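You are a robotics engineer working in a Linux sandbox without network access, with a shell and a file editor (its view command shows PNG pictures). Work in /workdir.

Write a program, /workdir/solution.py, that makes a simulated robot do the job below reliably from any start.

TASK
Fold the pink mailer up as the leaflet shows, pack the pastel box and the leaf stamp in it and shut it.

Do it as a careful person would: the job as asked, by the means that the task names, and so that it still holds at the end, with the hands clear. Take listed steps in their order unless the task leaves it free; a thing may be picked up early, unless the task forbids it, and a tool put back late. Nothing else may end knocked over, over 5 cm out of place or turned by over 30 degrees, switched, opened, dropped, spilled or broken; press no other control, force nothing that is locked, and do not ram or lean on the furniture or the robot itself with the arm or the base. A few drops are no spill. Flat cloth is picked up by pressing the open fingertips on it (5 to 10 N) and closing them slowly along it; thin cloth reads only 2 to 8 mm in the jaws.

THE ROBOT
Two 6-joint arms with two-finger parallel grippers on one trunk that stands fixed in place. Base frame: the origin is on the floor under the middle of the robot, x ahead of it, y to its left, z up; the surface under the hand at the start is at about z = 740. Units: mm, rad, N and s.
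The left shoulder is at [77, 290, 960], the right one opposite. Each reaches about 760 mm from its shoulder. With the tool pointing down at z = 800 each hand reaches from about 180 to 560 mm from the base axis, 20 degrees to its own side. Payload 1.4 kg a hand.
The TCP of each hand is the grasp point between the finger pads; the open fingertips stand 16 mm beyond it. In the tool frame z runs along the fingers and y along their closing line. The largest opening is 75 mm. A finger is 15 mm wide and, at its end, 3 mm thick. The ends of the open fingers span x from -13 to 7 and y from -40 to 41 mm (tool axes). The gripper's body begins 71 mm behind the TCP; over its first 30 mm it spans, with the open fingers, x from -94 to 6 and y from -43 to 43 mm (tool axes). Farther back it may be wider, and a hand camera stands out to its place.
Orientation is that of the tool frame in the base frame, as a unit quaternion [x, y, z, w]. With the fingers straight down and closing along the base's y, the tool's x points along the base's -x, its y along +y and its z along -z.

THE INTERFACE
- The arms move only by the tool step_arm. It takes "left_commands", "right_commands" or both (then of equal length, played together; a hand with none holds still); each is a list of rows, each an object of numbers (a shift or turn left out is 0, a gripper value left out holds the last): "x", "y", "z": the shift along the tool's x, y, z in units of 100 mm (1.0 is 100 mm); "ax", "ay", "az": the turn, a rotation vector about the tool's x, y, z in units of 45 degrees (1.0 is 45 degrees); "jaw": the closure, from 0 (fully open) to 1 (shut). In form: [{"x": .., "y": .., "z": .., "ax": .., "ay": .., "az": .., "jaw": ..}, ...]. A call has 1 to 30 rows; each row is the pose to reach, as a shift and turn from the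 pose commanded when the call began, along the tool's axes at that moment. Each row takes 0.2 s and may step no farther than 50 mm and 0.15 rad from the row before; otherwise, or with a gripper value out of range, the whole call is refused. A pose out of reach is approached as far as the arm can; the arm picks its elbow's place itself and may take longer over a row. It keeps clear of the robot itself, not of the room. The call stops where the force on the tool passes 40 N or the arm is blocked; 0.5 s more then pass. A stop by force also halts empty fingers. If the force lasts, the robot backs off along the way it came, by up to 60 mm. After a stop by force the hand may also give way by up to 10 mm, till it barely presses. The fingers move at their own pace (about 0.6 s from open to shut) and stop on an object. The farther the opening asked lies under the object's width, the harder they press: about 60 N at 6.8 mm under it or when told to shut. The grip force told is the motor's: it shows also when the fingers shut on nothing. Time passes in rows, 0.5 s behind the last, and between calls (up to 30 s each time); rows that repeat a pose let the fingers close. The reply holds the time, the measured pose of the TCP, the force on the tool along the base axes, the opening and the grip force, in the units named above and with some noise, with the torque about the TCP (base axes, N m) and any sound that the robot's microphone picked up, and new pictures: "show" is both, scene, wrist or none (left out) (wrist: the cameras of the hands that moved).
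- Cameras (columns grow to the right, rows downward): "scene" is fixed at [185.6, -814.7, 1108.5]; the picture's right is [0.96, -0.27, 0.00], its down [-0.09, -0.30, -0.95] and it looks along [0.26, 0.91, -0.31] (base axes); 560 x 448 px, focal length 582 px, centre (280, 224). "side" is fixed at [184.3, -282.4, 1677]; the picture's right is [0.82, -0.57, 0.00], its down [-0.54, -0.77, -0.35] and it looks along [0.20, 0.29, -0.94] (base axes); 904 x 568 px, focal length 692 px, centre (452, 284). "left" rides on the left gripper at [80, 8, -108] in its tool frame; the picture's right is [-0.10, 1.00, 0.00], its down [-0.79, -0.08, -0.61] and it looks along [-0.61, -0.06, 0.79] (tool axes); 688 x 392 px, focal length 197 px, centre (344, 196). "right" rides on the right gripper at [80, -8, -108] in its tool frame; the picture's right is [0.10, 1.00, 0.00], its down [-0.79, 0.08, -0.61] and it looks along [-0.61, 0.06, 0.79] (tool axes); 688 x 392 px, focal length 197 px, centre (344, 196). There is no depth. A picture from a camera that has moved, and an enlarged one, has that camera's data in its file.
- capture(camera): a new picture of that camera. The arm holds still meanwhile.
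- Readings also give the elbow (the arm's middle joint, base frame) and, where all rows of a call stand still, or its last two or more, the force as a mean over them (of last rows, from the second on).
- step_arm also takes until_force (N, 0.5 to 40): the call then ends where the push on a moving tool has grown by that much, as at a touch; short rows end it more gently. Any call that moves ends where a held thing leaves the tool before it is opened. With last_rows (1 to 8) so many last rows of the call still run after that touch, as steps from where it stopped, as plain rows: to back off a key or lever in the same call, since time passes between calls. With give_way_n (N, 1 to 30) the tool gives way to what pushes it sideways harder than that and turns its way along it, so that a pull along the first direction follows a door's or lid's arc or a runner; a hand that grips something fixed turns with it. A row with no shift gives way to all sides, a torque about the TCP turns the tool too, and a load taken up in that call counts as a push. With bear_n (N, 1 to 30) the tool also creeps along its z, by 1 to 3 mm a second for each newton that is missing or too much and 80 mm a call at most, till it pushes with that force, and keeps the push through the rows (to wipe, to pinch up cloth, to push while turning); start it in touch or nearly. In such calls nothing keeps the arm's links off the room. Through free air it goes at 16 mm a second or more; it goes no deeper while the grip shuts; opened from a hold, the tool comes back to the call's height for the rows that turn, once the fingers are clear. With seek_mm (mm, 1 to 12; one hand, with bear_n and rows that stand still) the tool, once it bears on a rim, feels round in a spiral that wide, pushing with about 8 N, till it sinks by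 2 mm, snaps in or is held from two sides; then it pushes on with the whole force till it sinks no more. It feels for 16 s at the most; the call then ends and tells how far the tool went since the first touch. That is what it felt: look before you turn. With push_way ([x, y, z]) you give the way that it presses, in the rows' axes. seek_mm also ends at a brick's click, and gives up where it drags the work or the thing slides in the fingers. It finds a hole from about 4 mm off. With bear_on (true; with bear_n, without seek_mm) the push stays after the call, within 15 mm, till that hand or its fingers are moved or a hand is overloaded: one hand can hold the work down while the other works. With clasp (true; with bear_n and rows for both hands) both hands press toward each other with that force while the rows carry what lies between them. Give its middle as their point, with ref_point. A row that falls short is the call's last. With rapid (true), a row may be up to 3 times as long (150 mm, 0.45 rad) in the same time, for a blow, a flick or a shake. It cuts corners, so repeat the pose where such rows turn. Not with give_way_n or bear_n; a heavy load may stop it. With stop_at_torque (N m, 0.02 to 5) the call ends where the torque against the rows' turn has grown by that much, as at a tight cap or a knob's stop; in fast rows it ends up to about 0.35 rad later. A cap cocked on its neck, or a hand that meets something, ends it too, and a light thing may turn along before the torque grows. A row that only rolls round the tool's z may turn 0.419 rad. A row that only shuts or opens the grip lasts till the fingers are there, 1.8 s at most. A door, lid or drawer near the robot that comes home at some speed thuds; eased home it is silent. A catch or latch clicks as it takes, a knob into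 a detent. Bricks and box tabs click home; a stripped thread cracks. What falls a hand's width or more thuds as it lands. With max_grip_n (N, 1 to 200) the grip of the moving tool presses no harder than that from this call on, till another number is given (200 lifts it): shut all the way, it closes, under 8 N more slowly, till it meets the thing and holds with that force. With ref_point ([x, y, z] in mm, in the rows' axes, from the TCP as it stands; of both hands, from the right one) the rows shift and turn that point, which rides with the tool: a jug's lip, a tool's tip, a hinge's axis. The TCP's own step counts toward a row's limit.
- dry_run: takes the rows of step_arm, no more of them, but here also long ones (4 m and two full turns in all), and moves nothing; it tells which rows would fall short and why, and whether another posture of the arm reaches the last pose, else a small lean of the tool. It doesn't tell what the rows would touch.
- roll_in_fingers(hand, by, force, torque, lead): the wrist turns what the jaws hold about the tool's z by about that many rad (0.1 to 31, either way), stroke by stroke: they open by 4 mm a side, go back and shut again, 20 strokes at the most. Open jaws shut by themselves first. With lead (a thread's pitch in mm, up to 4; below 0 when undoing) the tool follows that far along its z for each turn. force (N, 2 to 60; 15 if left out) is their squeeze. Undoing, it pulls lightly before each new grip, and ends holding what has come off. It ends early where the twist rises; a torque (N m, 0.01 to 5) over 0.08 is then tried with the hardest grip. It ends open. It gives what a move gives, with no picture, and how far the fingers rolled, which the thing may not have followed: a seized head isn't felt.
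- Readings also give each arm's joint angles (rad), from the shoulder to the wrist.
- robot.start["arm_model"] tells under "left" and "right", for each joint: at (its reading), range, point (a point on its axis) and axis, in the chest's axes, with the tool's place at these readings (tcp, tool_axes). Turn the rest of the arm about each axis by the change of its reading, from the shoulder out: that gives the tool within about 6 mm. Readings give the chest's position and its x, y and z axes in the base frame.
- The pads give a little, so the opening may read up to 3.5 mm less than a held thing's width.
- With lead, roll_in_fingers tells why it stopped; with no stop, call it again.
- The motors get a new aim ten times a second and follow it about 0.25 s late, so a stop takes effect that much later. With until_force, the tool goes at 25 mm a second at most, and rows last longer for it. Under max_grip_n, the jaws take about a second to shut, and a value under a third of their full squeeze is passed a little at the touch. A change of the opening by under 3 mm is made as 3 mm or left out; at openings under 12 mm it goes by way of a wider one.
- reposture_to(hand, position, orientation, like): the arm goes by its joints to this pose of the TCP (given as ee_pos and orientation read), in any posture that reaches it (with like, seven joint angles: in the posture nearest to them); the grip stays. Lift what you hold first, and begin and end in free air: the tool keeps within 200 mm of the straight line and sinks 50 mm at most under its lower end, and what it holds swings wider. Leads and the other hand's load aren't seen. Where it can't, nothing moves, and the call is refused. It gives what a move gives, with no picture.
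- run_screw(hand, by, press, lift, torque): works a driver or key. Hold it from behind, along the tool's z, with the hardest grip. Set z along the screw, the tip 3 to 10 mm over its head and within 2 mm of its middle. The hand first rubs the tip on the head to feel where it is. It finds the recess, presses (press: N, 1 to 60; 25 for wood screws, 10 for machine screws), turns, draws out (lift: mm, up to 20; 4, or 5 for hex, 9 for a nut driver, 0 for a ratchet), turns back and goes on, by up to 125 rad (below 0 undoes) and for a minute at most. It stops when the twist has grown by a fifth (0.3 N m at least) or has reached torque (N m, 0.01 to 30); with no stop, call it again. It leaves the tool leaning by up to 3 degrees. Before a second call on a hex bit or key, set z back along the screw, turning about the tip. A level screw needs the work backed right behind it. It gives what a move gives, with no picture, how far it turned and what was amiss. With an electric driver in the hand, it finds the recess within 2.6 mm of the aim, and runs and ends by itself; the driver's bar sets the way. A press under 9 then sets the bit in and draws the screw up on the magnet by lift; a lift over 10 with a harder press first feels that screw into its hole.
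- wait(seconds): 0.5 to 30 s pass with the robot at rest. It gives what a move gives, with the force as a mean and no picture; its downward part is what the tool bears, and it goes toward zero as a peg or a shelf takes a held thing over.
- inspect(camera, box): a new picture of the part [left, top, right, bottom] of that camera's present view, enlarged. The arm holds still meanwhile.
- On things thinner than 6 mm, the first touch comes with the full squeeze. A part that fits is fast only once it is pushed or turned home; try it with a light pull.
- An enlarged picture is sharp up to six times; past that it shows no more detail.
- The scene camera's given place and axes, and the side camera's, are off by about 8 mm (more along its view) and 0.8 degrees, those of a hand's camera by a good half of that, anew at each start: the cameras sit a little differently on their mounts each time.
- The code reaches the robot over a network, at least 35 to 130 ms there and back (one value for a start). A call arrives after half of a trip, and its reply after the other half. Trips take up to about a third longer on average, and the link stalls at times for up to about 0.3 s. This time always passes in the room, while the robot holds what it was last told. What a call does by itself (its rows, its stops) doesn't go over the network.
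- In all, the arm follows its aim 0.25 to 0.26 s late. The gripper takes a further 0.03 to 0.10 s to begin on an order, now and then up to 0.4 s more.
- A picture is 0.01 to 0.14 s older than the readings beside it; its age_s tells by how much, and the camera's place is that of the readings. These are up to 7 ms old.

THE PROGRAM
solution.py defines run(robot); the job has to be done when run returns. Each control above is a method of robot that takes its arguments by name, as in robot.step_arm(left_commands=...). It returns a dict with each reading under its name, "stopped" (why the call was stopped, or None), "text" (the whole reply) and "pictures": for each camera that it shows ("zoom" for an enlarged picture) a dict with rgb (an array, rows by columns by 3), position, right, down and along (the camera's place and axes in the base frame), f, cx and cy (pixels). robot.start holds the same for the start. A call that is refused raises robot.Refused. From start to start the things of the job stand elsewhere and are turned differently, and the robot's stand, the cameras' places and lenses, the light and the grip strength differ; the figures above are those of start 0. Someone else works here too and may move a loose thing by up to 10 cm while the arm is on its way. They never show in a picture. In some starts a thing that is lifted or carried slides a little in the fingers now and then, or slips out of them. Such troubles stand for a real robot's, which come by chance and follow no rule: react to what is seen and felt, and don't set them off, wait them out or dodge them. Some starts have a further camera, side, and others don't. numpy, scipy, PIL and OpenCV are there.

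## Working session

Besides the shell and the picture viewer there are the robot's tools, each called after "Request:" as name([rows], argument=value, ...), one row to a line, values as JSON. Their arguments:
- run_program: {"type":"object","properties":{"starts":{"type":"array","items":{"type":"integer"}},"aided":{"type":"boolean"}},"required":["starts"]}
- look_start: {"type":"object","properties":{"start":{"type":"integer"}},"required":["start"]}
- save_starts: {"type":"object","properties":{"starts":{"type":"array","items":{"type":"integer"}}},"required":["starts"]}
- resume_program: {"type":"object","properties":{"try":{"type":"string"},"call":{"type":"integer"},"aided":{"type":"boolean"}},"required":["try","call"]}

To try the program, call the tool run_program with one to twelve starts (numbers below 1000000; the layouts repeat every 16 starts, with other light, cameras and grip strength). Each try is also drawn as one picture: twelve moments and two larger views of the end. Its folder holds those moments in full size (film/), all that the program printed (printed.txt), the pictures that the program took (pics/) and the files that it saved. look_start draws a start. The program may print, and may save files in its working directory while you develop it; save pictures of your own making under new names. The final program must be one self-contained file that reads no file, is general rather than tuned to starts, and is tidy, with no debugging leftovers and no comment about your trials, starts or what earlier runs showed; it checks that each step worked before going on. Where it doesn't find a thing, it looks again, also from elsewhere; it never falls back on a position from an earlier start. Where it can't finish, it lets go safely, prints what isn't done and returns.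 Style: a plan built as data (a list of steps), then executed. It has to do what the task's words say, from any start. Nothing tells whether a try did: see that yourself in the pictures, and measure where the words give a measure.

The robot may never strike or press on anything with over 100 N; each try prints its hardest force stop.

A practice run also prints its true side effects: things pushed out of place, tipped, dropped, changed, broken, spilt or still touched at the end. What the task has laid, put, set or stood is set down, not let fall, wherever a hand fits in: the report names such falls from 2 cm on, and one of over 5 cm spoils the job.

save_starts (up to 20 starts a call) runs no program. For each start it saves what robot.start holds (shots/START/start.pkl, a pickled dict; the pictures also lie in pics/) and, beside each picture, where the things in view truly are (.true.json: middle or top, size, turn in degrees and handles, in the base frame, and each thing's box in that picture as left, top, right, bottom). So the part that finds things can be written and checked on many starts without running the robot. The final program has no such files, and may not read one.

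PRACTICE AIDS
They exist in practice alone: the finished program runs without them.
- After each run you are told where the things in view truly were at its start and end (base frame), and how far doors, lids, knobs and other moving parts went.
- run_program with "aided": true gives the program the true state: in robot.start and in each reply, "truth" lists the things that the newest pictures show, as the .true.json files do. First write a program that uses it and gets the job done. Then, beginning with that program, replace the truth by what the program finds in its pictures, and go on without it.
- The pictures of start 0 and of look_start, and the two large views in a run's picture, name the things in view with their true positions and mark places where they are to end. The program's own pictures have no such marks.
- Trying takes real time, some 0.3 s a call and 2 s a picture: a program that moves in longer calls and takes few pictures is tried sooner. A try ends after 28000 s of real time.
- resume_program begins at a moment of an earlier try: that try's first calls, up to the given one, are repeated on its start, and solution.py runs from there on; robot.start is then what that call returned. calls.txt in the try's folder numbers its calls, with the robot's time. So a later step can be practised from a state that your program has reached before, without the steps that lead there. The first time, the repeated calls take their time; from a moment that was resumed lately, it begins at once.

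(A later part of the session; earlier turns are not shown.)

```bash
cd /workdir; cat dev/j_fold.py
```

```text
# ----------------------------------------------------------------------------------------------
# Holding and moving the mailer
# ----------------------------------------------------------------------------------------------
FRONT, BACK, TUCK = -51.6, 51.6, 212.2      # the creases, along u on the flat blank
INNER, STRIP_END, RIM_HEIGHT = 156.1, 215.7, 66.5
STRIP = ("outer wall", "wall top", "inner wall")
STANDING = 78       # an outer wall stays up this far only with its inner wall's tab caught
TUCKED = 65         # the lid stays down this far only with its tuck flap behind the front wall


def hold_strip(job, name):
    """Press the mailer down by its flat side strip."""
    b, s = job.box, SIDE[name]
    job.go(name, Aim(b.at(-5, s * 160, 80), b.turned(s * 90, 0, -s * 22), 68), Aim(b.at(-5, s * 141, 20)),
           Aim(b.at(-5, s * 141, 6)), Aim(push=-22 * UP), speed=25)


def hold_floor(job, name):
    """Press the mailer down from inside."""
    b, s = job.box, SIDE[name]
    job.go(name, Aim(b.at(-25, s * 190, 120), b.turned(-s * 90, 14, -s * 27), 22), Aim(b.at(-16, s * 48, 100)),
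           Aim(b.at(2, s * 33, 20)), Aim(b.at(5, s * 33, 8)), Aim(push=-16 * UP), speed=25)
    job.check(name, 20, "the hand does not get into the mailer")


def hold_rim(job, name, u=12):
    """Press the mailer down with the back of a finger laid on a finished side wall."""
    b, s = job.box, SIDE[name]
    top = b.at(u, s * 82.5, RIM_HEIGHT + 2)
    job.go(name, Aim(top + b.way(0, s * 60, 30), b.turned(0, 0, -s * 70), 0), Aim(top + 9 * UP), speed=20)
    job.go(name, Aim(top, push=-4 * UP), Aim(), Aim(push=-15 * UP), speed=5)
    job.check(name, 18, "the hand has missed the side wall")


def grip_front(job, name, beside=44, height=42, tilt=42, push=0):
    """Take the front wall by its faces; the outer finger stands it up if it leans outwards."""
    b, s = job.box, SIDE[name]
    R, p = b.turned(-s * 90, 0, -s * tilt), b.at(FRONT, s * beside, height)
    lean = max(61 * math.cos(b.folds["front"] * DEG), 0)
    wide = p - b.way(lean / 2, 0, 0)
    over = wide - R[:, 2] * (80 - height) / -R[2, 2]
    job.go(name, Aim(over + b.way(-10, s * 60, 25), R, 26 + lean), Aim(over), Aim(wide), speed=25)
    job.go(name, Aim(p, gap=26), Aim(gap=CARD, shut=True), Aim(), Aim(), Aim(push=-push * UP),
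           speed=8, hold=2, max_grip_n=40)
    if not 1 < job.arms[name].width < 7:
        raise Trouble("the front wall is not in the fingers")
    return job.arms[name].aim


def stands_right(job, within=(10, 15, 5)):
    return (np.abs(job.box.pose - workplaces(job)[0]) < within).all()


def slide_blank(job):
    """Slide the flat blank to its workplace under a fingertip of each hand."""
    start, goal = job.box.pose, workplaces(job)[0]
    boxes = [Mailer(start + t * (goal - start)) for t in np.linspace(0, 1, 6)]
    tracks = {}
    for name, s in SIDE.items():
        R = attitude(-s * 80, 0, -s * 20)

        def ease(spot):
            points = [b.at(spot[0], s * spot[1], CARD) for b in boxes]
            return min(min(job.arms[name].room(p, R), 0.2, (p[0] - 205) / 200) for p in points) - 2e-4 * abs(spot[0])
        u, v = max([(0, 119), (30, 119), (-30, 119), (0, 185), (82, 108), (-82, 108), (160, 100)], key=ease)
        tracks[name] = [b.at(u, s * v, CARD + tip_depth(R)) for b in boxes]
        job.go(name, Aim(tracks[name][0] + 90 * UP, R, 0), Aim(tracks[name][0] + 8 * UP))
    job.rig.move({n: [Aim(track[0]), Aim(push=-5 * UP)] for n, track in tracks.items()}, speed=5)
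    job.rig.move({n: [Aim(p, push=3.6 * unit(p - q) - 5 * UP) for q, p in zip(track, track[1:])]
                  for n, track in tracks.items()}, speed=8, hold=2)
    job.rig.move({n: [Aim(push=ZERO), Aim(track[-1] + 30 * UP)] for n, track in tracks.items()}, speed=10)
    job.box = boxes[-1]


def drag_mailer(job):
    """Draw the mailer to its workplace by the front wall."""
    b = job.box
    name = "right" if 10 < b.folds["left outer wall"] < STANDING else "left"
    held = grip_front(job, name, height=42 if b.folds[name + " front ear"] > 30 else 25)
    goal = workplaces(job)[0] - (24 * math.cos(b.folds["front"] * DEG), 0, 0)     # the wall will spring back
    boxes = [Mailer(b.pose + t * (goal - b.pose), b.folds) for t in (0.33, 0.67, 1)]
    job.go(name, *[Aim(m.at(*b.local(held.p)), m.axes @ b.axes.T @ held.R) for m in boxes], speed=10, hold=2)
    job.box = boxes[-1]


# ----------------------------------------------------------------------------------------------
# Folding. Card springs back, so each crease is folded well beyond its angle and held there.
# ----------------------------------------------------------------------------------------------
def pushing(box, panel, u, v, under, R, force):
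    """Shut fingertips `under` mm off a panel's outer face, pushing it the way it folds."""
    return Aim(box.at(u, v, -under, panel), R, 0.0, box.way(0, 0, force, panel), 0)


def swung(aim, point, axis, angle, share=1.0):
    """An aim swung round an axis through a point; the tool turns by a share of that angle."""
    return Aim(point + rot(axis * angle * DEG) @ (aim.p - point), rot(axis * share * angle * DEG) @ aim.R)


def raise_front(job):
    """One finger pins the floor behind the crease, the other takes the wall's edge, and the hand
    leans over. Each round leaves the wall higher, till the jaws close on its faces."""
    b = job.box
    name = "right" if b.pose[2] < -15 else "left"
    arm, s, pin = job.arms[name], SIDE[name], b.at(FRONT + 8, 48, CARD)

    def leaning(angle):
        return b.axes @ ry(angle * DEG) @ attitude(-s * 90, 0, -s * 0.8 * max(angle, 0))
    stand_aside(job, OTHER[name])
    job.go(name, Aim(pin + 90 * UP, leaning(0), 75, finger=s), Aim(pin + 6 * UP))
    job.way_back[name] = [Aim(gap=75, finger=s, shut=False), Aim(), Aim(), Aim(pin + b.way(2, 0, 7), leaning(0))]
    for _ in range(5):
        job.rig.settle(name)
        job.go(name, Aim(pin, leaning(-4.5)), Aim(push=-13 * UP), speed=5)
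        job.go(name, Aim(gap=69, shut=True), hold=6, max_grip_n=7)
        job.go(name, Aim(push=-17 * UP), Aim(pin, leaning(20), arm.width), speed=5, max_grip_n=11)
        upright = arm.width < 22
        job.go(name, Aim(pin, leaning(35 if upright else 42), arm.width), speed=5, max_grip_n=40 if upright else 11)
        job.rig.wait(4)
        if arm.width < 12:
            job.go(name, Aim(push=-4 * UP), Aim(pin + 4 * UP, leaning(0), CARD, ZERO), speed=8)
            break
        job.go(name, Aim(gap=min(arm.width + 30, 75), shut=False), Aim(gap=75, push=ZERO), Aim(),
               speed=8, max_grip_n=15)
        job.go(name, Aim(pin + b.way(2, 0, 5), leaning(0)), speed=8, max_grip_n=200)
    job.way_back.clear()


def raise_back(job):
    """Pin the back wall down and swing the floor up by the front wall, which creases the back one."""
    b, axis = job.box, job.box.way(0, 1, 0)
    held = grip_front(job, "left", beside=50, height=8, tilt=35)
    job.go("right", Aim(b.at(85, -70, 70), b.turned(90, -5, 36), 0), Aim(b.at(76, -50, 11), b.turned(90, -17, 36)),
           Aim(b.at(74, -50, 6), push=-16 * UP), speed=25)

    def lifted(*angles):
        return [swung(held, b.at(BACK, 0, CARD / 2), axis, a, 0.12) for a in angles]
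    away = [Aim(push=ZERO), Aim(b.at(100, -110, 70), b.turned(70, 0, 45)), Aim(b.at(90, -230, 120), b.turned(0, 8, 55))]
    job.way_back["right"] = away + [Aim(b.at(10, -180, 120), b.turned(0, 8, 25)), Aim(b.at(0, -175, 6))]    # floor down
    job.go("left", *lifted(15, 30, 45, 60, 75, 90, 105), speed=10)
    job.rig.wait(7)
    job.go("left", *lifted(90, 75, 62), speed=10)
    job.go("right", *away)
    job.go("left", *lifted(45, 30, 15, 0), Aim(push=-8 * UP), speed=10)
    job.way_back.clear()
    job.go("left", *[swung(held, b.at(FRONT, 0, CARD / 2), axis, a) for a in (20, 35, 44)], speed=6, hold=12)
    job.go("left", swung(held, b.at(FRONT, 0, CARD / 2), axis, -20), speed=8)


def set_back(job):
    """Reach under the lid, and push the back wall over as far as its ears let it go."""
    b = job.box
    table = table_of((45, 70, 85, 100, 112, 122, 145), (155, 155, 150, 115, 70, 46, 44), (22, 12, 7, 6, 6, 5, 3),
                     (8, 0, -5, -5, 0, 0, 0), (66, 62, 58, 52, 46, 42, 30), (0.5, 1, 1.2, 1.6, 2.5, 4, 4))

    def at(angle, share=1.0, out=0):
        along, under, ahead, tilt, force = table(angle)
        return pushing(b.folded({"back": angle}), "back", BACK + along - out / 4, -45 - out, under,
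                       b.turned(0, ahead + out / 10, tilt), force * share)

    def low(angle, force, out=0):
        return pushing(b.folded({"back": angle}), "back", BACK + 46, -45 - out, 6, b.turned(0, -5, 45), force)
    first = min(b.folds["back"], 45)
    hold_strip(job, "left")
    job.go("right", at(first, 0, 125), at(first, 0), speed=20)
    job.go("right", *[at(angle) for angle in (58, 70, 85, 100, 112, 122, 132)], speed=10)
    job.go("right", Aim(at(145).p, at(145).R, push=b.way(-4, 0, -13)), speed=4)
    job.rig.wait(9)
    job.go("right", at(135), at(122, 0.6), low(100, 1), low(85, 0), low(68, 0), low(68, 0, 130), speed=14)


def set_front(job):
    """Push the front wall over as far as its ears let it go."""
    b = job.box
    table = table_of((40, 90, 120, 145), (6, 3, 3, 3), (12, 10, 16, 20), (0, 3, 4, 4))

    def at(angle, share=1.0):
        under, ahead, force = table(angle)
        return pushing(b.folded({"front": angle}), "front", FRONT - 44, -50, under,
                       b.turned(90, ahead, 18), force * share)
    first = at(min(b.folds["front"] - 15, 40), 0)
    hold_strip(job, "left")
    job.go("right", Aim(first.p + b.way(-10, -30, 80), first.R), first, speed=25)
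    job.go("right", *[at(angle) for angle in (60, 75, 90, 110, 130)], speed=8)
    job.go("right", Aim(at(145).p, at(145).R, push=b.way(6, 0, -17)), speed=4)
    job.rig.wait(9)
    job.go("right", at(135), at(120, 0.6), at(100, 0.2), at(85, 0), at(65, 0), speed=14)


def fold_ears(job, name):
    """Sweep the two ears of one side round, nearly flat against their walls."""
    b, s = job.box, SIDE[name]
    angles = (-20, -10, 15, 55, 90, 125, 155)
    tables = {
        "back": table_of(angles, (10, 10, 10, 15, 45, 65, 78), (1, -7, -6, 12, 20, 20, 25),
                         (42, 42, 42, 46, 40, 32, 24)),
        "front": table_of(angles, (60, 60, 60, 60, 60, 70, 78), (28, 27, 26, 18, 10, 0, -8),
                          (15, 17, 20, 30, 33, 28, 22))}
    hold_strip(job, OTHER[name])
    for wall, u in (("back", BACK + 13), ("front", FRONT - 13)):
        ear = f"{name} {wall} ear"

        def at(angle, force=1.3):
            roll, ahead, tilt = tables[wall](angle)
            return pushing(b.folded({ear: angle}), ear, u, s * 123, 5, b.turned(s * roll, ahead, -s * tilt), force)
        if b.folds[ear] < 75:
            first, last = at(min(b.folds[ear], 0) - 20, 0), at(75, 0)
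            wide = first.p + b.way(math.copysign(11, u), s * 4, 2)
            job.go(name, Aim(wide + b.way(-15, s * 65, 50), first.R, 0), Aim(wide + b.way(0, s * 35, 5)), Aim(wide))
            job.go(name, *[at(angle) for angle in (-10, 15, 35, 55, 75, 90, 110, 125, 140, 155)], speed=8, hold=12)
            job.go(name, at(125, 0), at(100, 0), last, Aim(last.p + b.way(0, s * 70, 60)), speed=14)


def square_walls(job):
    """Push the front and back walls upright again, so that the ears lie low enough to be covered."""
    b = job.box

    def front(angle, force):
        return pushing(b.folded({"front": angle}), "front", FRONT - 45, 65, 4, b.turned(70, 8, -25), force)

    def back(angle, force, out=0):
        return pushing(b.folded({"back": angle}), "back", BACK + 50, 55 + out, 6, b.turned(0, -5, -45), force)
    hold_strip(job, "right")
    job.go("left", Aim(back(60, 0, 120).p + 40 * UP, back(60, 0).R), back(60, 0, 70), back(60, 0), speed=20)
    job.go("left", back(78, 1), back(94, 4), speed=6, hold=10)
    job.go("left", back(80, 0), back(62, 0), back(62, 0, 80), Aim(b.at(0, 190, 100)), speed=20)
    first = front(50, 0)
    job.go("left", Aim(first.p + b.way(0, 90, 50), first.R), Aim(first.p + b.way(0, 40, 0)), first, speed=20)
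    job.go("left", front(75, 1), front(94, 4), speed=6, hold=10)
    job.go("left", front(80, 0), first, Aim(first.p + b.way(0, 110, 50)), speed=20)


def lift_strip(job, name):
    """Raise a flat side strip by the friction of one pad on its edge, so that it stays off the table."""
    b, s, outer, wall = job.box, SIDE[name], name + " outer wall", name + " inner wall"
    R = b.turned(0, 6, -s * 12)

    def edge(angle, out=0, force=4):
        m = b.folded({outer: angle, name + " wall top": 0, wall: 0})
        return Aim(m.at(-24, s * (STRIP_END + out), 1, wall), push=m.way(0, -s * force, min(angle / 5, 1), wall))
    p = edge(0, 10).p
    job.go(name, Aim(p + 80 * UP, R, 60, finger=s))
    for down, inwards in ((3, 6), (2, 8), (5, 9), (3, 10)):
        job.go(name, Aim(p + 10 * UP))
        job.go(name, Aim(p - UP, push=-(down + 1) * UP), speed=5)
        job.go(name, Aim(edge(0).p - UP, push=edge(0, 0, inwards).push - down * UP), speed=3, hold=2)
        job.go(name, *[edge(angle) for angle in (5, 15, 28, 42)], speed=5, hold=12)
        job.go(name, edge(25, 0, 1), edge(15, 20, 0), speed=10)
        if job.glance(name, between(outer, 0, 24, 2))[outer] > 7:
            return
    raise Trouble("the side strip stays on the table")


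def rolling(box, name, outer, rolled, u, along, under, R, force):
    """Fingertips on a side strip whose inner wall is rolled by that angle from its outer wall."""
    top = np.interp(rolled, (0, 30, 60, 90, 120, 160, 180), (0, 15, 42, 65, 78, 79, 75))
    m = box.folded({name + " outer wall": outer, name + " wall top": top, name + " inner wall": rolled - top})
    return pushing(m, name + " inner wall", u, SIDE[name] * (INNER + along), under, R, force)


def bend_strip(job, name, soft):
    """Reach under a raised side strip, stand its outer wall up and bend its inner wall level. Creases
    that are soft from earlier folding are pushed close by, or the outer wall would stay down."""
    b, s = job.box, SIDE[name]

    def at(outer, rolled, along, tilt, force=1.0, under=2.5):
        return rolling(b, name, outer, rolled, -18 if soft else -16, along, under, b.turned(0, 20, -s * tilt), force)
    first = at(0, 0, 85, 52, 0, -8)
    job.go(name, Aim(first.p + 20 * UP, first.R, 0, ZERO, 0), first, at(0, 0, 48, 52, 0, -8), speed=10)
    if soft:
        job.go(name, at(25, 10, 45, 52), at(45, 10, 25, 52), at(65, 5, 0, 50), at(90, 0, -16, 48, 4), speed=8)
        job.go(name, at(90, 12, 2, 46, 4), at(90, 40, 7, 46, 5), at(90, 66, 10, 46, 6),
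               replace(at(90, 88, 12, 46), push=b.way(0, -s * 2, -7)), speed=4, hold=3)
    else:
        job.go(name, at(25, 10, 45, 52), at(50, 15, 42, 50), at(75, 15, 36, 45), at(89, 25, 30, 45, 1.5),
               at(89, 58, 25, 42, 2.5), at(90, 88, 22, 40, 4), speed=8)
    job.check(name, 15, "the side strip has not bent over")


def flatten_strip(job, name):
    """Hook a side strip that has sprung back, and press it flat till its creases have lost their set."""
    b, s, far = job.box, SIDE[name], OTHER[name]

    def at(v, height, tilt, outwards=0, down=0):
        return Aim(b.at(-12, s * v, height), b.turned(0, 30, s * tilt), 0, b.way(0, s * outwards, -down), 0)
    if far in job.latched:
        hold_rim(job, far, u=-5)
    else:
        hold_strip(job, far)
    job.go(name, at(170, 155, -5), at(35, 145, 12), at(35, 54, 18))
    job.go(name, at(60, 60, 18, 1), at(76, 67, 18, 2), at(100, 65, 15, 2), at(140, 45, 8, 2, 1), at(172, 22, 0, 1, 2),
           at(190, 5, -8, 0, 7), speed=8)
    job.rig.wait(15)
    job.flattened = name
    job.go(name, at(200, 30, -8), at(215, 70, -10), speed=12)


def is_open(job, name):
    """Whether a side strip lies straight enough to be folded from the start, or stands already."""
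    outer, top, inner = (job.box.folds[f"{name} {part}"] for part in STRIP)
    return outer >= STANDING or outer + top + inner < 80


def roll_wall(job, name, soft):
    """The far hand takes the inner wall over and rolls it down, against the near hand outside."""
    b, s, far = job.box, SIDE[name], OTHER[name]

    def at(angle, along=48, force=2.4, u=-6):
        return rolling(b, name, 90, angle, u, along, 2.5, b.turned(s * 8, 32, s * 30), force)
    first, held = at(88, 50, 0, -10), at(105, 49, 2, -10)
    if soft:
        first, held = at(70, 28, 0, -2), replace(at(100, 24, u=-2), push=b.way(0, -s * 1.3, -4))
    job.go(far, Aim(push=ZERO), Aim(job.arms[far].aim.p + b.way(-15, -s * 9, 55)),
           Aim(b.at(-22, -s * 40, 100), first.R, 0), Aim(first.p + 15 * UP))
    job.go(far, first, held, speed=5)
    job.check(far, 36, "the inner wall is not under the fingers")
    job.go(name, Aim(push=ZERO, finger=0), Aim(b.at(-14, s * (80 if soft else 64), 76)),
           Aim(b.at(-14, s * 100, 78), b.turned(0, 20, -s * 48), 0), Aim(b.at(-10, s * 100, 50)),
           Aim(b.at(-8, s * 92, 45), push=b.way(0, -s * (2.5 if soft else 1.5), 0)), speed=11 if soft else 8)
    job.check(name, 11, "the side wall has sprung back")
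    job.way_back[far] = [Aim(gap=8, finger=0), Aim(b.at(-22, s * 12, 50)), Aim(b.at(-25, -s * 40, 100))]
    job.go(far, at(122), at(140), *[replace(at(angle, 46), gap=22, finger=s) for angle in (145, 156)], speed=6)
    job.check(far, 14, "the inner wall has not come down")


def seat_wall(job, name):
    """The far hand stands one finger on the floor and opens, which pushes the inner wall home against
    the near hand. That one then presses the wall's top till the tab clicks into its slot."""
    b, s, far = job.box, SIDE[name], OTHER[name]
    top, foot, clicks = b.at(-32, s * 77, RIM_HEIGHT), b.at(1, s * 43, 5.5), job.rig.clicks

    def spread(gap):
        job.go(far, *[Aim(foot, gap=g) for g in np.arange(gap, job.arms[far].aim.gap, -3.5)[::-1] for _ in range(2)],
               speed=3, hold=1, max_grip_n=36)

    def squeeze(force, down):
        job.rig.move({far: Aim(push=b.way(0, s * force, -down)), name: Aim(push=b.way(0, -s * force, 0))}, speed=4)
    job.go(far, Aim(foot + 3 * UP, finger=-s), Aim(foot, push=b.way(0, s, -6)), Aim(push=-16 * UP), speed=4, hold=1)
    job.go(name, Aim(b.at(-6, s * 92, 28)), speed=6)
    squeeze(11, 16)
    spread(50)
    squeeze(0, 19)
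    job.go(name, Aim(b.at(-12, s * 101, 50)), Aim(b.at(-24, s * 100, 75)),
           Aim(top + 7 * UP, b.turned(0, 11, -s * 58)), speed=10)
    for gap, beside in ((55, 0), (60, 3), (None, -2)):
        job.go(name, Aim(top + b.way(0, s * beside, 0), push=-4 * UP), Aim(push=-25 * UP), speed=3, hold=2)
        job.go(far, Aim(gap=job.arms[far].width - 7), speed=3, hold=5, max_grip_n=3)
        if job.rig.clicks > clicks or not gap:
            break
        job.go(name, Aim(push=ZERO), Aim(top + 8 * UP), speed=10)
        spread(gap)
    job.go(far, Aim(foot, gap=12), Aim(push=ZERO), *job.way_back.pop(far), speed=15, max_grip_n=200)


def fold_side(job, name):
    clicks, folds = job.rig.clicks, [job.box.folds[f"{name} {part}"] for part in STRIP]
    soft, job.flattened = job.flattened == name, None
    try:
        if folds[0] < STANDING:
            hold_floor(job, OTHER[name])
            if sum(folds) < 15:
                lift_strip(job, name)
            bend_strip(job, name, soft)
        roll_wall(job, name, soft)
        seat_wall(job, name)
    finally:
        if job.rig.clicks > clicks:
            job.latched.add(name)


def fold_wing(job, name):
    """Sweep a wing round, nearly flat against the lid, which gives way a little meanwhile. A wing that
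    is part way there hardly resists at first: it is pushed gently, or the fingers would pass its edge."""
    b, s, wing = job.box, SIDE[name], name + " wing"
    table = table_of((-25, 15, 55, 90, 125, 170), (0, 6, 8, 4, -1, -4), (116, 116, 115, 114, 115, 115),
                     (8, 6, 4, 4, 4, 4), (28, 28, 28, 30, 40, 58), (18, 20, 22, 25, 34, 42), (66, 63, 60, 56, 48, 36))

    def at(angle, force=2.4):
        give, v, under, roll, ahead, tilt = table(angle)
        if b.folds[wing] > 25:
            force, give, v = force * np.clip((angle - b.folds[wing]) / 70, 0, 1.1), min(give, 0), v - 2
        m = b.folded({wing: angle, "lid": b.folds["lid"] + give * min(force, 1)})
        return pushing(m, wing, 156, s * v, under, b.turned(s * roll, ahead, -s * tilt), force)
    grip_front(job, OTHER[name], push=8)
    first, last = at(-25, 0), at(75, 0)
    job.go(name, Aim(first.p + b.way(0, s * 70, 30), first.R, 0), first)
    job.go(name, *[at(angle) for angle in (-5, 15, 35, 55, 75, 90, 110, 125, 140, 155, 168)], speed=8, hold=14)
    job.go(name, at(140, 0), at(120, 0), at(100, 0), last, Aim(last.p + b.way(0, s * 70, 30)), speed=14)


def fold_tuck(job):
    """Take the tuck flap by its faces and curl it over, swinging the lid back to make room. The
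    spring that is left in its crease will hold the lid shut."""
    b, slant = job.box, 40 * DEG

    def at(lid, tuck, along=24):
        m = b.folded({"lid": lid, "tuck": tuck})
        z, y = m.way(-math.cos(slant), math.sin(slant), 0, "tuck"), m.way(0, 0, 1, "tuck")
        return Aim(m.at(TUCK + along, -10, CARD / 2, "tuck"), np.c_[np.cross(y, z), y, z])
    grip_front(job, "left", push=8)
    now = b.folds["lid"], b.folds["tuck"]
    job.go("right", Aim(b.at(20, -170, 240), at(*now).R, 44), at(*now, 75), at(*now))
    job.go("right", Aim(gap=CARD, shut=True), hold=4, max_grip_n=40)
    if not 1 < job.arms["right"].width < 7:
        raise Trouble("the tuck flap is not in the fingers")
    curl = [(-13, 17), (-25, 35), (-35, 52), (-45, 70), (-53, 87), (-60, 105), (-63, 120), (-65, 132)]
    job.way_back["right"] = [Aim(gap=36, shut=False), at(-15, 71), at(-15, 71, 85),
                             Aim(b.at(-40, -160, 200), b.turned(-20, 15, 30))]
    job.go("right", *[at(lid, tuck) for lid, tuck in curl if tuck > now[1]], speed=10)
    job.rig.wait(4)
    job.go("right", at(-58, 112), at(-45, 90), at(-30, 76), at(-15, 71), speed=12)
    job.go("right", *job.way_back.pop("right"), speed=25, max_grip_n=200)


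def shut_lid(job):
    """One finger brings the lid down; the other bends the tuck flap in behind the front wall."""
    b, v = job.box, 35

    def axes(angle):
        return b.axes @ ry(-angle * DEG) @ attitude(90, 0, 12)

    def spring(lid):
        return np.clip((lid - b.folds["lid"]) / 10, -0.7, 2.3)

    def behind(lid, angle, back, force=None, gap=75, v=v):
        m, under = b.folded({"lid": lid}), 0.5 + max(0, back * math.sin((angle - lid) * DEG))
        force = min(spring(lid), 1.6) if force is None else force
        return Aim(m.at(TUCK - back, v, -under, "lid"), axes(angle), gap, m.way(0, 0, force, "lid"), -1)

    def pinch(lid, tuck, back, down):
        m = b.folded({"lid": lid, "tuck": tuck})
        p = m.at(TUCK - back, v, -0.5, "lid")
        span = (p - m.at(TUCK + down, v, -0.5, "tuck")) @ b.axes
        push = m.way(0, 0, spring(lid), "lid") + m.way(0, 0, np.clip((tuck - b.folds["tuck"]) / 3, 0, 4), "tuck")
        return Aim(p, axes(math.degrees(math.atan2(span[2], span[0]))), np.linalg.norm(span), push, -1)
    hold_rim(job, "left")
    lid = b.folds["lid"]
    first = behind(lid - 5, 16, 22, 0, v=-v) if lid < TUCKED else behind(lid - 8, 15, 24, 0, 55)
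    job.go("right", Aim(first.p + b.way(0, -110, 62), first.R, first.gap, finger=-1), Aim(first.p + 62 * UP), speed=25)
    job.way_back["right"] = [Aim(gap=75, push=ZERO), Aim(b.at(-26, v, 205), axes(8)), Aim(b.at(-40, -150, 205))]
    job.go("right", first, speed=12)
    if lid < TUCKED:
        job.go("right", *[behind(lid, angle, 22, v=across) for lid, angle, across in
                          np.linspace((lid, 16, -v), (15, 8, v), 4)[1:]], speed=8)
        job.go("right", behind(30, 4, 20), behind(53, -4, 16), behind(53, -4, 16, gap=58),
               pinch(47, b.folds["tuck"] - 4, 20, 34), speed=6, hold=2)
        job.go("right", pinch(47, 95, 22, 31), pinch(47, 110, 23, 30), pinch(47, 122, 24, 30), speed=4, hold=1)
        job.go("right", pinch(58, 118, 24, 30), pinch(66, 112, 24, 29), pinch(72, 107, 24, 28), speed=4, hold=1)
        job.go("right", Aim(job.arms["right"].aim.p - 0.7 * job.rig.miss("right")), speed=3, hold=2)    # it trails
    job.go("right", behind(73, 25, 24, 3, 50), behind(82, 15, 24, 4, 55), behind(90, 8, 24, 6, 55), speed=4, hold=3)
    job.rig.wait(15)
    job.way_back.clear()
    job.go("right", Aim(push=ZERO), Aim(b.at(-26, v, 110)), Aim(b.at(-40, -150, 130)), speed=20)


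def lit_edge(picture, box, lid):
    """How much brighter it is above than below the lid's side edge, if the lid is at this angle."""
    m = box.folded({"back": 90, "lid": lid})
    edge = np.array([m.at(u, SIDE[picture.camera] * 78, 0, "lid") for u in range(145, 208, 3)])
    light = np.log(sample(picture.light, picture.project(edge + np.arange(-9, 7, 0.5)[:, None, None] * UP)) + 8)
    return np.percentile(light[6:] - light[:-6], 20, axis=1).max()


def is_shut(job):
    """Look from low at both sides: a lid that is ajar shows a slanting edge with shade under it."""
    b = job.box
    if b.folds["lid"] < TUCKED:
        return False
    job.rig.move({n: Aim(b.at(-25, s * 150, 70), b.turned(0, 0, -s * 62)) for n, s in SIDE.items()})
    pictures = [job.picture(name) for name in SIDE]
    job.park()
    level, slanting = (max(lit_edge(p, b, lid) for p in pictures for lid in lids) for lids in ([90], range(72, 85, 2)))
    return slanting < 0.35 * level
```

```bash
cd /workdir; cat dev/h_job.py; cat dev/e_model.py
```

```text
# ----------------------------------------------------------------------------------------------
# The job's state, and looking
# ----------------------------------------------------------------------------------------------
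class Job:
    """The robot, and what it has seen and heard of its work so far."""

    def __init__(self, robot):
        self.rig = Rig(robot)
        self.arms = self.rig.arms
        self.casts = {name: colour_cast(data["rgb"]) for name, data in robot.start["pictures"].items()}
        self.scene = None       # the scene camera's true place and axes
        self.box = None
        self.table = None       # map of the free table top
        self.things = {}
        self.faces = {}         # by thing: the print on its top
        self.set_down = set()   # the things that a hand has set down, and not lost on the way
        self.latched = set()    # the side walls whose tabs have clicked
        self.flattened = None   # the side strip that was just unfolded for a new try
        self.way_back = {}      # by hand: how to put down what it carries, or to get out of the mailer

    def go(self, name, *aims, **options):
        return self.rig.move({name: list(aims)}, **options)

    def picture(self, camera):
        """A new picture, with the camera's calibrated pose."""
        picture = Picture(self.rig.call("capture", camera=camera)["pictures"][camera], self.casts[camera], camera)
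        if camera in self.arms:
            arm, (place, axes) = self.arms[camera], LENS[camera]
            arm.q = inverse(arm.side, picture.p - picture.R @ axes.T @ place, picture.R @ axes.T)
            picture.joints = arm.q, arm.way.copy()
            picture.p, picture.R = arm.lens_at(*picture.joints, arm.errors)
        elif self.scene:
            picture.p, picture.R = self.scene
        return picture

    def check(self, name, within, otherwise):
        """Make sure that a hand has got to its aim."""
        if np.linalg.norm(self.rig.miss(name)) > within:
            raise Trouble(otherwise)

    def glance(self, name, states):
        """Which of some folds the mailer has, as a hand sees it from where it is."""
        picture = self.picture(name)
        return min(states, key=lambda folds: mismatch([picture], self.box.folded(folds)))

    def let_go(self, name):
        """End a hand's push and its squeeze."""
        arm = self.arms[name]
        if arm.aim.shut or arm.width > (arm.aim.gap + 4 if arm.aim.gap else CARD / 2):
            self.go(name, Aim(push=ZERO, finger=0), Aim(gap=min(arm.width + 22, 75), shut=False),
                    hold=2, speed=10, max_grip_n=200)
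        elif arm.aim.push.any():
            self.go(name, Aim(push=ZERO, finger=0), Aim(arm.aim.middle() - 8 * unit(arm.aim.push)), speed=10)

    def in_turn(self, names):
        """The order in which hands move off: a working one, one that holds, one that stands aside."""
        return sorted(names, key=lambda n: (self.arms[n].aim.p[2] > TABLE + 230, np.linalg.norm(self.arms[n].aim.push)))

    def park(self, *names, shift=ZERO):
        """Draw the hands out along their fingers and bring them to where they see the mailer."""
        x, y = np.clip(self.box.pose[:2], (340, -60), (460, 60)) if self.box else (380, 0)
        for name in self.in_turn(names or SIDE):
            s, arm = SIDE[name], self.arms[name]
            place, R = vec(x - 25, y + s * 200, TABLE + 130) + shift * (1, s, 1), attitude(0, 8, -s * 25)
            if np.linalg.norm(arm.aim.p - place) < 20 and np.allclose(arm.aim.R, R, atol=0.05):
                continue
            self.let_go(name)
            p, back = arm.aim.middle(), -arm.aim.R[:, 2]
            clear = p + back * np.clip((TABLE + 100 - p[2]) / max(back[2], 0.3), 0, 140)
            self.go(name, Aim(clear, finger=0), Aim(place + (clear - place) * (0, 0, 0.5)), Aim(place, R, 0.0),
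                    max_grip_n=200)

    def recover(self):
        """After a step was cut short: put down what the hands carry, and draw them clear."""
        for name in self.in_turn(SIDE):
            arm = self.arms[name]
            for upright in (0, 0, 0.6, 1):
                self.rig.anchor(name)
                path = self.way_back.pop(name, [])
                if arm.aim.shut and arm.width < 30 and not any(aim.gap for aim in path):    # it has lost its load
                    path = [Aim(aim.p + 25 * UP) for aim in path if aim.p[2] > TABLE + 70]
                with suppress(Trouble):
                    if upright:     # it cannot be drawn back as it leans
                        self.let_go(name)
                        path = [Aim(arm.aim.p + 25 * UP, rot(upright * np.cross(UP, arm.aim.R[:, 2])) @ arm.aim.R)]
                    if path:
                        self.go(name, *path, speed=15)
                    self.park(name)
                    break
            self.rig.anchor(name)

    def look(self, expected=None, choices=()):
        """Find how the mailer stands and is folded now, if need be from other places."""
        choices = [[*options, {name: self.box.folds[name] for name in options[0]}] for options in choices]
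        for reach, shift in ((25, ZERO), (120, ZERO), (120, vec(-30, 40, 70)), (160, vec(20, -30, 130))):
            self.park(shift=shift)
            pictures = [self.picture(camera) for camera in (*SIDE, *["scene"] * bool(self.scene))]
            box = fit_mailer(pictures, self.box.folded(expected or {}), choices, reach)
            if box:
                self.box = box
                return
        raise Trouble("the mailer is not to be made out")


# ----------------------------------------------------------------------------------------------
# Calibration
# ----------------------------------------------------------------------------------------------
# Looks at the flat blank for the left hand (mirrored for the right one):
# fingertips ahead of, beside and above the blank's middle; roll, tilt ahead, tilt inwards.
SURVEY = [(60, 90, 150, 0, 0, 0), (20, 30, 110, -45, 20, 10), (-10, -10, 130, -90, 5, 25),
          (-20, 60, 70, -100, -10, 5), (30, 20, 120, -125, 15, 10), (90, 30, 80, -20, 25, 30),
          (100, 90, 140, 35, 15, 10), (60, 130, 70, 10, -10, 20), (0, 70, 190, -60, 0, 30)]


def stand_aside(job, *names):
    job.rig.move({n: Aim(vec(300, SIDE[n] * 330, 980), attitude(-SIDE[n] * 30, 15), 0.0, ZERO, 0, False)
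                  for n in names}, speed=40)


def survey(job, name, pose):
    """A hand's pictures of the blank from many sides. Learns the joints' friction on the way."""
    arm, s, pictures, lags = job.arms[name], SIDE[name], [], []
    for ahead, beside, above, roll, forth, inwards in SURVEY:
        R = attitude(s * roll, forth, -s * inwards)
        p = vec(max(pose[0] + ahead, 300), s * max(s * pose[1] + beside, -90), TABLE + above)
        while arm.room(p, R) < 0.08:
            p += 0.1 * (vec(330, s * 170, p[2]) - p)
            R = R @ rot(0.05 * rotvec(R.T @ attitude(-s * 40, 10, -s * 10)))
        job.go(name, Aim(p, R), speed=40)
        pictures.append(job.picture(name))
        lags.append((arm.way.copy(), arm.lag()))
    arm.learn_friction(*map(np.array, zip(*lags)))
    stand_aside(job, name)
    return pictures


def touch_blank(job, name, box):
    """Where the hand's camera sees its fingertips, and a picture taken as they rest on the card."""
    arm, s = job.arms[name], SIDE[name]
    R = attitude(-s * 45, 8, -s * 8)
    spot = max((box.at(u, s * v, 0) for u in (-25, 0, 25, 80) for v in (0, 40, 110)),
               key=lambda p: min(arm.room(p, R), 0.3, (p[0] - 220) / 200) - 0.001 * np.linalg.norm(p - box.origin))
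    job.go(name, Aim(spot + 90 * UP, R), Aim(spot + 25 * UP))
    data = job.rig.call("inspect", camera=name, box=[290, 150, 400, 215])["pictures"]["zoom"]
    ray = fingertip_ray(Picture(data, job.casts[name], name), name)
    job.go(name, Aim(spot - 9 * UP), speed=6)
    picture = job.picture(name)
    job.go(name, Aim(spot + 90 * UP))
    stand_aside(job, name)
    return ray, picture


def calibrate(job):
    """Learn where the hands and the cameras truly are, from the known outline of the flat blank."""
    job.scene = job.box = job.table = None
    for name in SIDE:
        job.rig.anchor(name)
    stand_aside(job, *SIDE)
    pose, share = find_blank([job.picture(camera) for camera in (*SIDE, "scene")])
    if share < 0.2:
        raise Trouble("no flat mailer is in sight")

    def views_of(pictures):
        seen = [(p, camera_on_blank(p, pose)) for p in pictures]
        return [(p.camera, *p.joints, *view) for p, view in seen if view]

    pictures = [p for name in SIDE for p in survey(job, name, pose)]
    views = views_of(pictures)
    if min(sum(view[0] == name for view in views) for name in SIDE) < 5:
        raise Trouble("too few clear views of the flat mailer")
    pose = fit_arms(job.arms, pose, views, {}, [])[0]
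    touched = {name: touch_blank(job, name, Mailer(pose)) for name in SIDE}
    pose, misfit = fit_arms(job.arms, pose, views + views_of([p for _, p in touched.values()]),
                            {name: ray for name, (ray, _) in touched.items() if ray is not None},
                            [(name, *p.joints) for name, (_, p) in touched.items()])
    scene = camera_on_blank(job.picture("scene"), pose)
    job.box = Mailer(pose)
    job.look()
    if np.percentile(misfit, 85) > 2.5 or np.abs(job.box.pose - pose).max() > 4:
        raise Trouble("the views of the flat mailer disagree")
    origin, axes = placed(pose)
    job.scene = scene and (origin + axes @ scene[0], axes @ scene[1])
    for p in pictures:
        p.p, p.R = job.arms[p.camera].lens_at(*p.joints, job.arms[p.camera].errors)
    job.things = {name: find_thing(name, pictures[::2]) for name in SIZES}
    job.table = free_table(pictures, [(OUTLINE, pose)] + [(t.outline, t.pose) for t in job.things.values() if t])


def calibrated(job):
    return job.table is not None


# ----------------------------------------------------------------------------------------------
# The mailer as hinged panels
# ----------------------------------------------------------------------------------------------
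def mirrored(half):
    return half + [(u, -v) for u, v in half[::-1]]


def list_panels():
    """Name: (parent, a point of the hinge, the way out from it, outline), all as on the flat blank."""
    panels = {
        "floor": (None, (0, 0), (1, 0), mirrored([(-51.6, 88.3), (51.6, 88.3)])),
        "front": ("floor", (-51.6, 0), (-1, 0), mirrored(
            [(-102, 2.5), (-107.2, 9.5), (-112.5, 11), (-112.5, 85.6), (-51.6, 85.6)])),
        "back": ("floor", (51.6, 0), (1, 0), mirrored([(51.6, 85.6), (112.4, 85.6)])),
        "lid": ("back", (112.4, 0), (1, 0), mirrored([(112.4, 78), (212.2, 78)])),
        "tuck": ("lid", (212.2, 0), (1, 0), mirrored(
            [(212.2, 73), (245, 73), (253.5, 71.3), (260.7, 66.5), (265.5, 59.4), (267.2, 51)]))}
    ear = [(54.8, 85), (54.8, 130), (58, 133), (95, 133), (109, 108), (110.7, 85)]
    for hand, s in SIDE.items():
        for name, parent, v, outline in (
                ("front ear", "front", 85, [(-u, v) for u, v in ear]),
                ("back ear", "back", 85, ear),
                ("wing", "lid", 77, [(115, 77), (116.5, 88), (122, 100), (131, 110), (143, 120),
                                     (157.5, 129.5), (188, 129.5), (206, 77)]),
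                ("outer wall", "floor", 88.3, [(-53, 88.3), (-53, 149.3), (53, 149.3), (53, 88.3)]),
                ("wall top", hand + " outer wall", 149.3, [(-49, 149.3), (-49, 156.1), (49, 156.1), (49, 149.3)]),
                ("inner wall", hand + " wall top", 156.1, [(-49, 156.1), (-46, 215.7), (-9.5, 215.7), (-8, 218.5),
                                                           (8, 218.5), (9.5, 215.7), (46, 215.7), (49, 156.1)])):
            panels[f"{hand} {name}"] = (parent, (np.mean(outline, 0)[0], s * v), (0, s),
                                        [(u, s * v) for u, v in outline])
    return {name: (*panel[:3], np.array(panel[3], float)) for name, panel in panels.items()}


PANELS = list_panels()
PANEL_EDGES = {name: along_edges(panel[3], 5.0) for name, panel in PANELS.items()}


def on_panel(name, uv):
    """Which of these points of the flat blank belong to a panel."""
    outline = PANELS[name][3]
    a, b = outline - uv[:, None], np.roll(outline, -1, 0) - uv[:, None]
    return np.abs(np.arctan2(a[..., 0] * b[..., 1] - a[..., 1] * b[..., 0], (a * b).sum(-1)).sum(1)) > 3


def cut_edges(name):
    """Points, directions and outward normals of a panel's edges that are cut across the flutes."""
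    points, ways = PANEL_EDGES[name]
    out = ways @ [[0, -1], [1, 0]]
    out[on_panel(name, points + out)] *= -1
    free = (np.abs(ways[:, 1]) > 0.6) & ~np.any([on_panel(other, points + 4 * out) for other in PANELS
                                                 if name == PANELS[other][0] or other == PANELS[name][0]], 0)
    return points[free], ways[free], out[free]


PANEL_CUTS = {name: cut_edges(name) for name in PANELS}
CUT_COUNT = sum(len(points) for points, _, _ in PANEL_CUTS.values())


class Mailer:
    """Where the mailer stands (x, y, turn) and how far each panel is folded."""

    def __init__(self, pose, folds=None):
        self.pose = np.array(pose, float)
        self.folds = {name: 0.0 for name in PANELS if name != "floor"} | (folds or {})
        self.origin, self.axes = placed(self.pose)
        self.frames = {"floor": (self.origin, self.axes)}

    def folded(self, folds):
        return Mailer(self.pose, self.folds | folds)

    def frame(self, name):
        """Shift and turn that take a point of the flat blank to where its panel has it now."""
        if name not in self.frames:
            parent, hinge, out, _ = PANELS[name]
            shift, axes = self.frame(parent)
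            pivot, turn = vec(*hinge, CARD / 2), rot(vec(out[1], -out[0], 0) * self.folds[name] * DEG)
            self.frames[name] = shift + axes @ (pivot - turn @ pivot), axes @ turn
        return self.frames[name]

    def at(self, u, v, z, panel="floor"):
        shift, axes = self.frame(panel)
        return shift + axes @ vec(u, v, z)

    def way(self, u, v, z, panel="floor"):
        return self.frame(panel)[1] @ vec(u, v, z)

    def local(self, point):
        return (point - self.origin) @ self.axes

    def turned(self, roll=0.0, ahead=0.0, left=0.0):
        return self.axes @ attitude(roll, ahead, left)

    def slabs(self):
        return [(*self.frame(name), panel[3], CARD) for name, panel in PANELS.items()]

    def lay(self, edges, z):
        """Edges of the flat blank (points and directions, by panel), as they stand now."""
        rows = [(shift + z * axes[:, 2] + points @ axes[:, :2].T, *[way @ axes[:, :2].T for way in ways])
                for name, (points, *ways) in edges.items() for shift, axes in [self.frame(name)]]
        return [np.concatenate(column) for column in zip(*rows)]

    def edges(self):
        """Points and directions: first the middles of the cut edges, then the rims of both faces."""
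        return [np.concatenate(column) for column in zip(
            self.lay(PANEL_CUTS, CARD / 2), self.lay(PANEL_EDGES, 0.3), self.lay(PANEL_EDGES, CARD - 0.3))]

    def cuts_seen(self, eye):
        """The numbers of the points on cut edges that face an eye and that no panel hides from it."""
        X, _, out = self.lay(PANEL_CUTS, CARD / 2)
        index = np.flatnonzero((unit(eye - X) * out).sum(1) > 0.35)
        for name in PANELS:
            shift, axes = self.frame(name)
            a, b = ((p - shift) @ axes - CARD / 2 * UP for p in (X[index] + out[index], eye))
            crossing = a + (b - a) * (a[:, 2] / (a[:, 2] - b[2] + 1e-9))[:, None]
            index = index[~((a[:, 2] * b[2] < -1) & on_panel(name, crossing[:, :2]))]
        return index


def between(hinge, low, high, step=10):
    return [{hinge: angle} for angle in range(low, high + 1, step)]


def hangs_on(name, hinges):
    return name is not None and (name in hinges or hangs_on(PANELS[name][0], hinges))


def search_pose(pictures, box, loose, reach):
    """The pose within `reach` at which most of the panels that don't hang on a `loose` hinge are
    seen as pink."""
    points = np.concatenate([
        [box.local(box.at(*(0.9 * point + 0.1 * PANELS[name][3].mean(0)), CARD / 2, name)) for point in points[::3]]
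        for name, (points, _) in PANEL_EDGES.items() if not hangs_on(name, loose)])
    best = box.pose
    for span, turn, count in ((reach, min(reach / 2, 36), 21), (reach / 7, 4, 9)):
        steps = np.linspace(-1, 1, count)
        shifts = np.stack(np.meshgrid(steps, steps, [0.0]), -1).reshape(-1, 3) * span
        scored = []
        for angle in best[2] + turn * steps[::2]:
            X = (points @ rz(angle * DEG).T + vec(*best[:2], TABLE))[None] + shifts[:, None]
            score = sum(sample(p.pink - 2 * p.green.astype(np.float32), np.clip(p.project(X), -9, 3000)).mean(1)
                        for p in pictures) / len(pictures)
            score -= 2e-4 * (np.linalg.norm(shifts[:, :2] + best[:2] - box.pose[:2], axis=1) + abs(angle - box.pose[2]))
            scored.append((score.max(), *(best[:2] + shifts[score.argmax(), :2]), angle))
        best = vec(*max(scored)[1:])
    return best


def mismatch(pictures, box):
    """How badly a state of the mailer fits the pictures; only differences count."""
    total = 0.0
    for p in pictures:
        mask = p.cover(box) > 0
        pixel = (np.linalg.norm(box.origin - p.p) / p.f) ** 2
        doubt = 0.2 * (p.camera in SIDE)    # for what is neither colour; an arm may block the scene camera
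        total += pixel * (doubt * (~p.ground[mask]).sum() + p.green[mask].sum() - p.pink[mask].sum())
        xy = np.clip(p.project(box.lay(PANEL_CUTS, CARD / 2)[0]), -9, 3000)[None]
        pale = cv2.dilate(p.pale, np.ones((3, 3))).clip(0, 0.7) - 0.2 * p.near_card
        total -= 30 * sample(pale, xy)[0, box.cuts_seen(p.p)].sum()
    return total / len(pictures)


def fit_mailer(pictures, box, choices, reach):
    """The mailer's state from pictures, starting from `box`. `choices` holds lists of folds, of
    each of which one is the case. Gives None unless the result fits well."""
    def refine(box, spreads):
        names = list(spreads)

        def make(x):
            return Mailer(x[:3], box.folds | dict(zip(names, x[3:])))
        x, agree = fit_outline(pictures, make, np.r_[box.pose, [box.folds[n] for n in names]],
                               np.r_[20, 20, 10, list(spreads.values())])
        return make(x), agree

    loose = {name for options in choices for name in options[0]}
    box = Mailer(search_pose(pictures, box, loose, reach), box.folds)
    for _ in range(2 if choices else 1):
        for options in choices:
            box = min((box.folded(folds) for folds in [{}, *options]), key=lambda other: (
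                mismatch(pictures, other) + 0.6 * sum(abs(other.folds[n] - box.folds[n]) for n in options[0])))
        box, agree = refine(box, {n: 6.0 if n in loose else 2.0 for n, angle in box.folds.items()
                                  if n in loose or hangs_on(n, {k for k, a in box.folds.items() if abs(a) > 5})})
    inside = [(p, cv2.erode(p.cover(box), np.ones((5, 5))) > 0) for p in pictures]
    pink, green = (sum(getattr(p, colour)[mask].sum() for p, mask in inside) for colour in ("pink", "green"))
    return box if agree > 60 and green < 0.05 * pink else None
```

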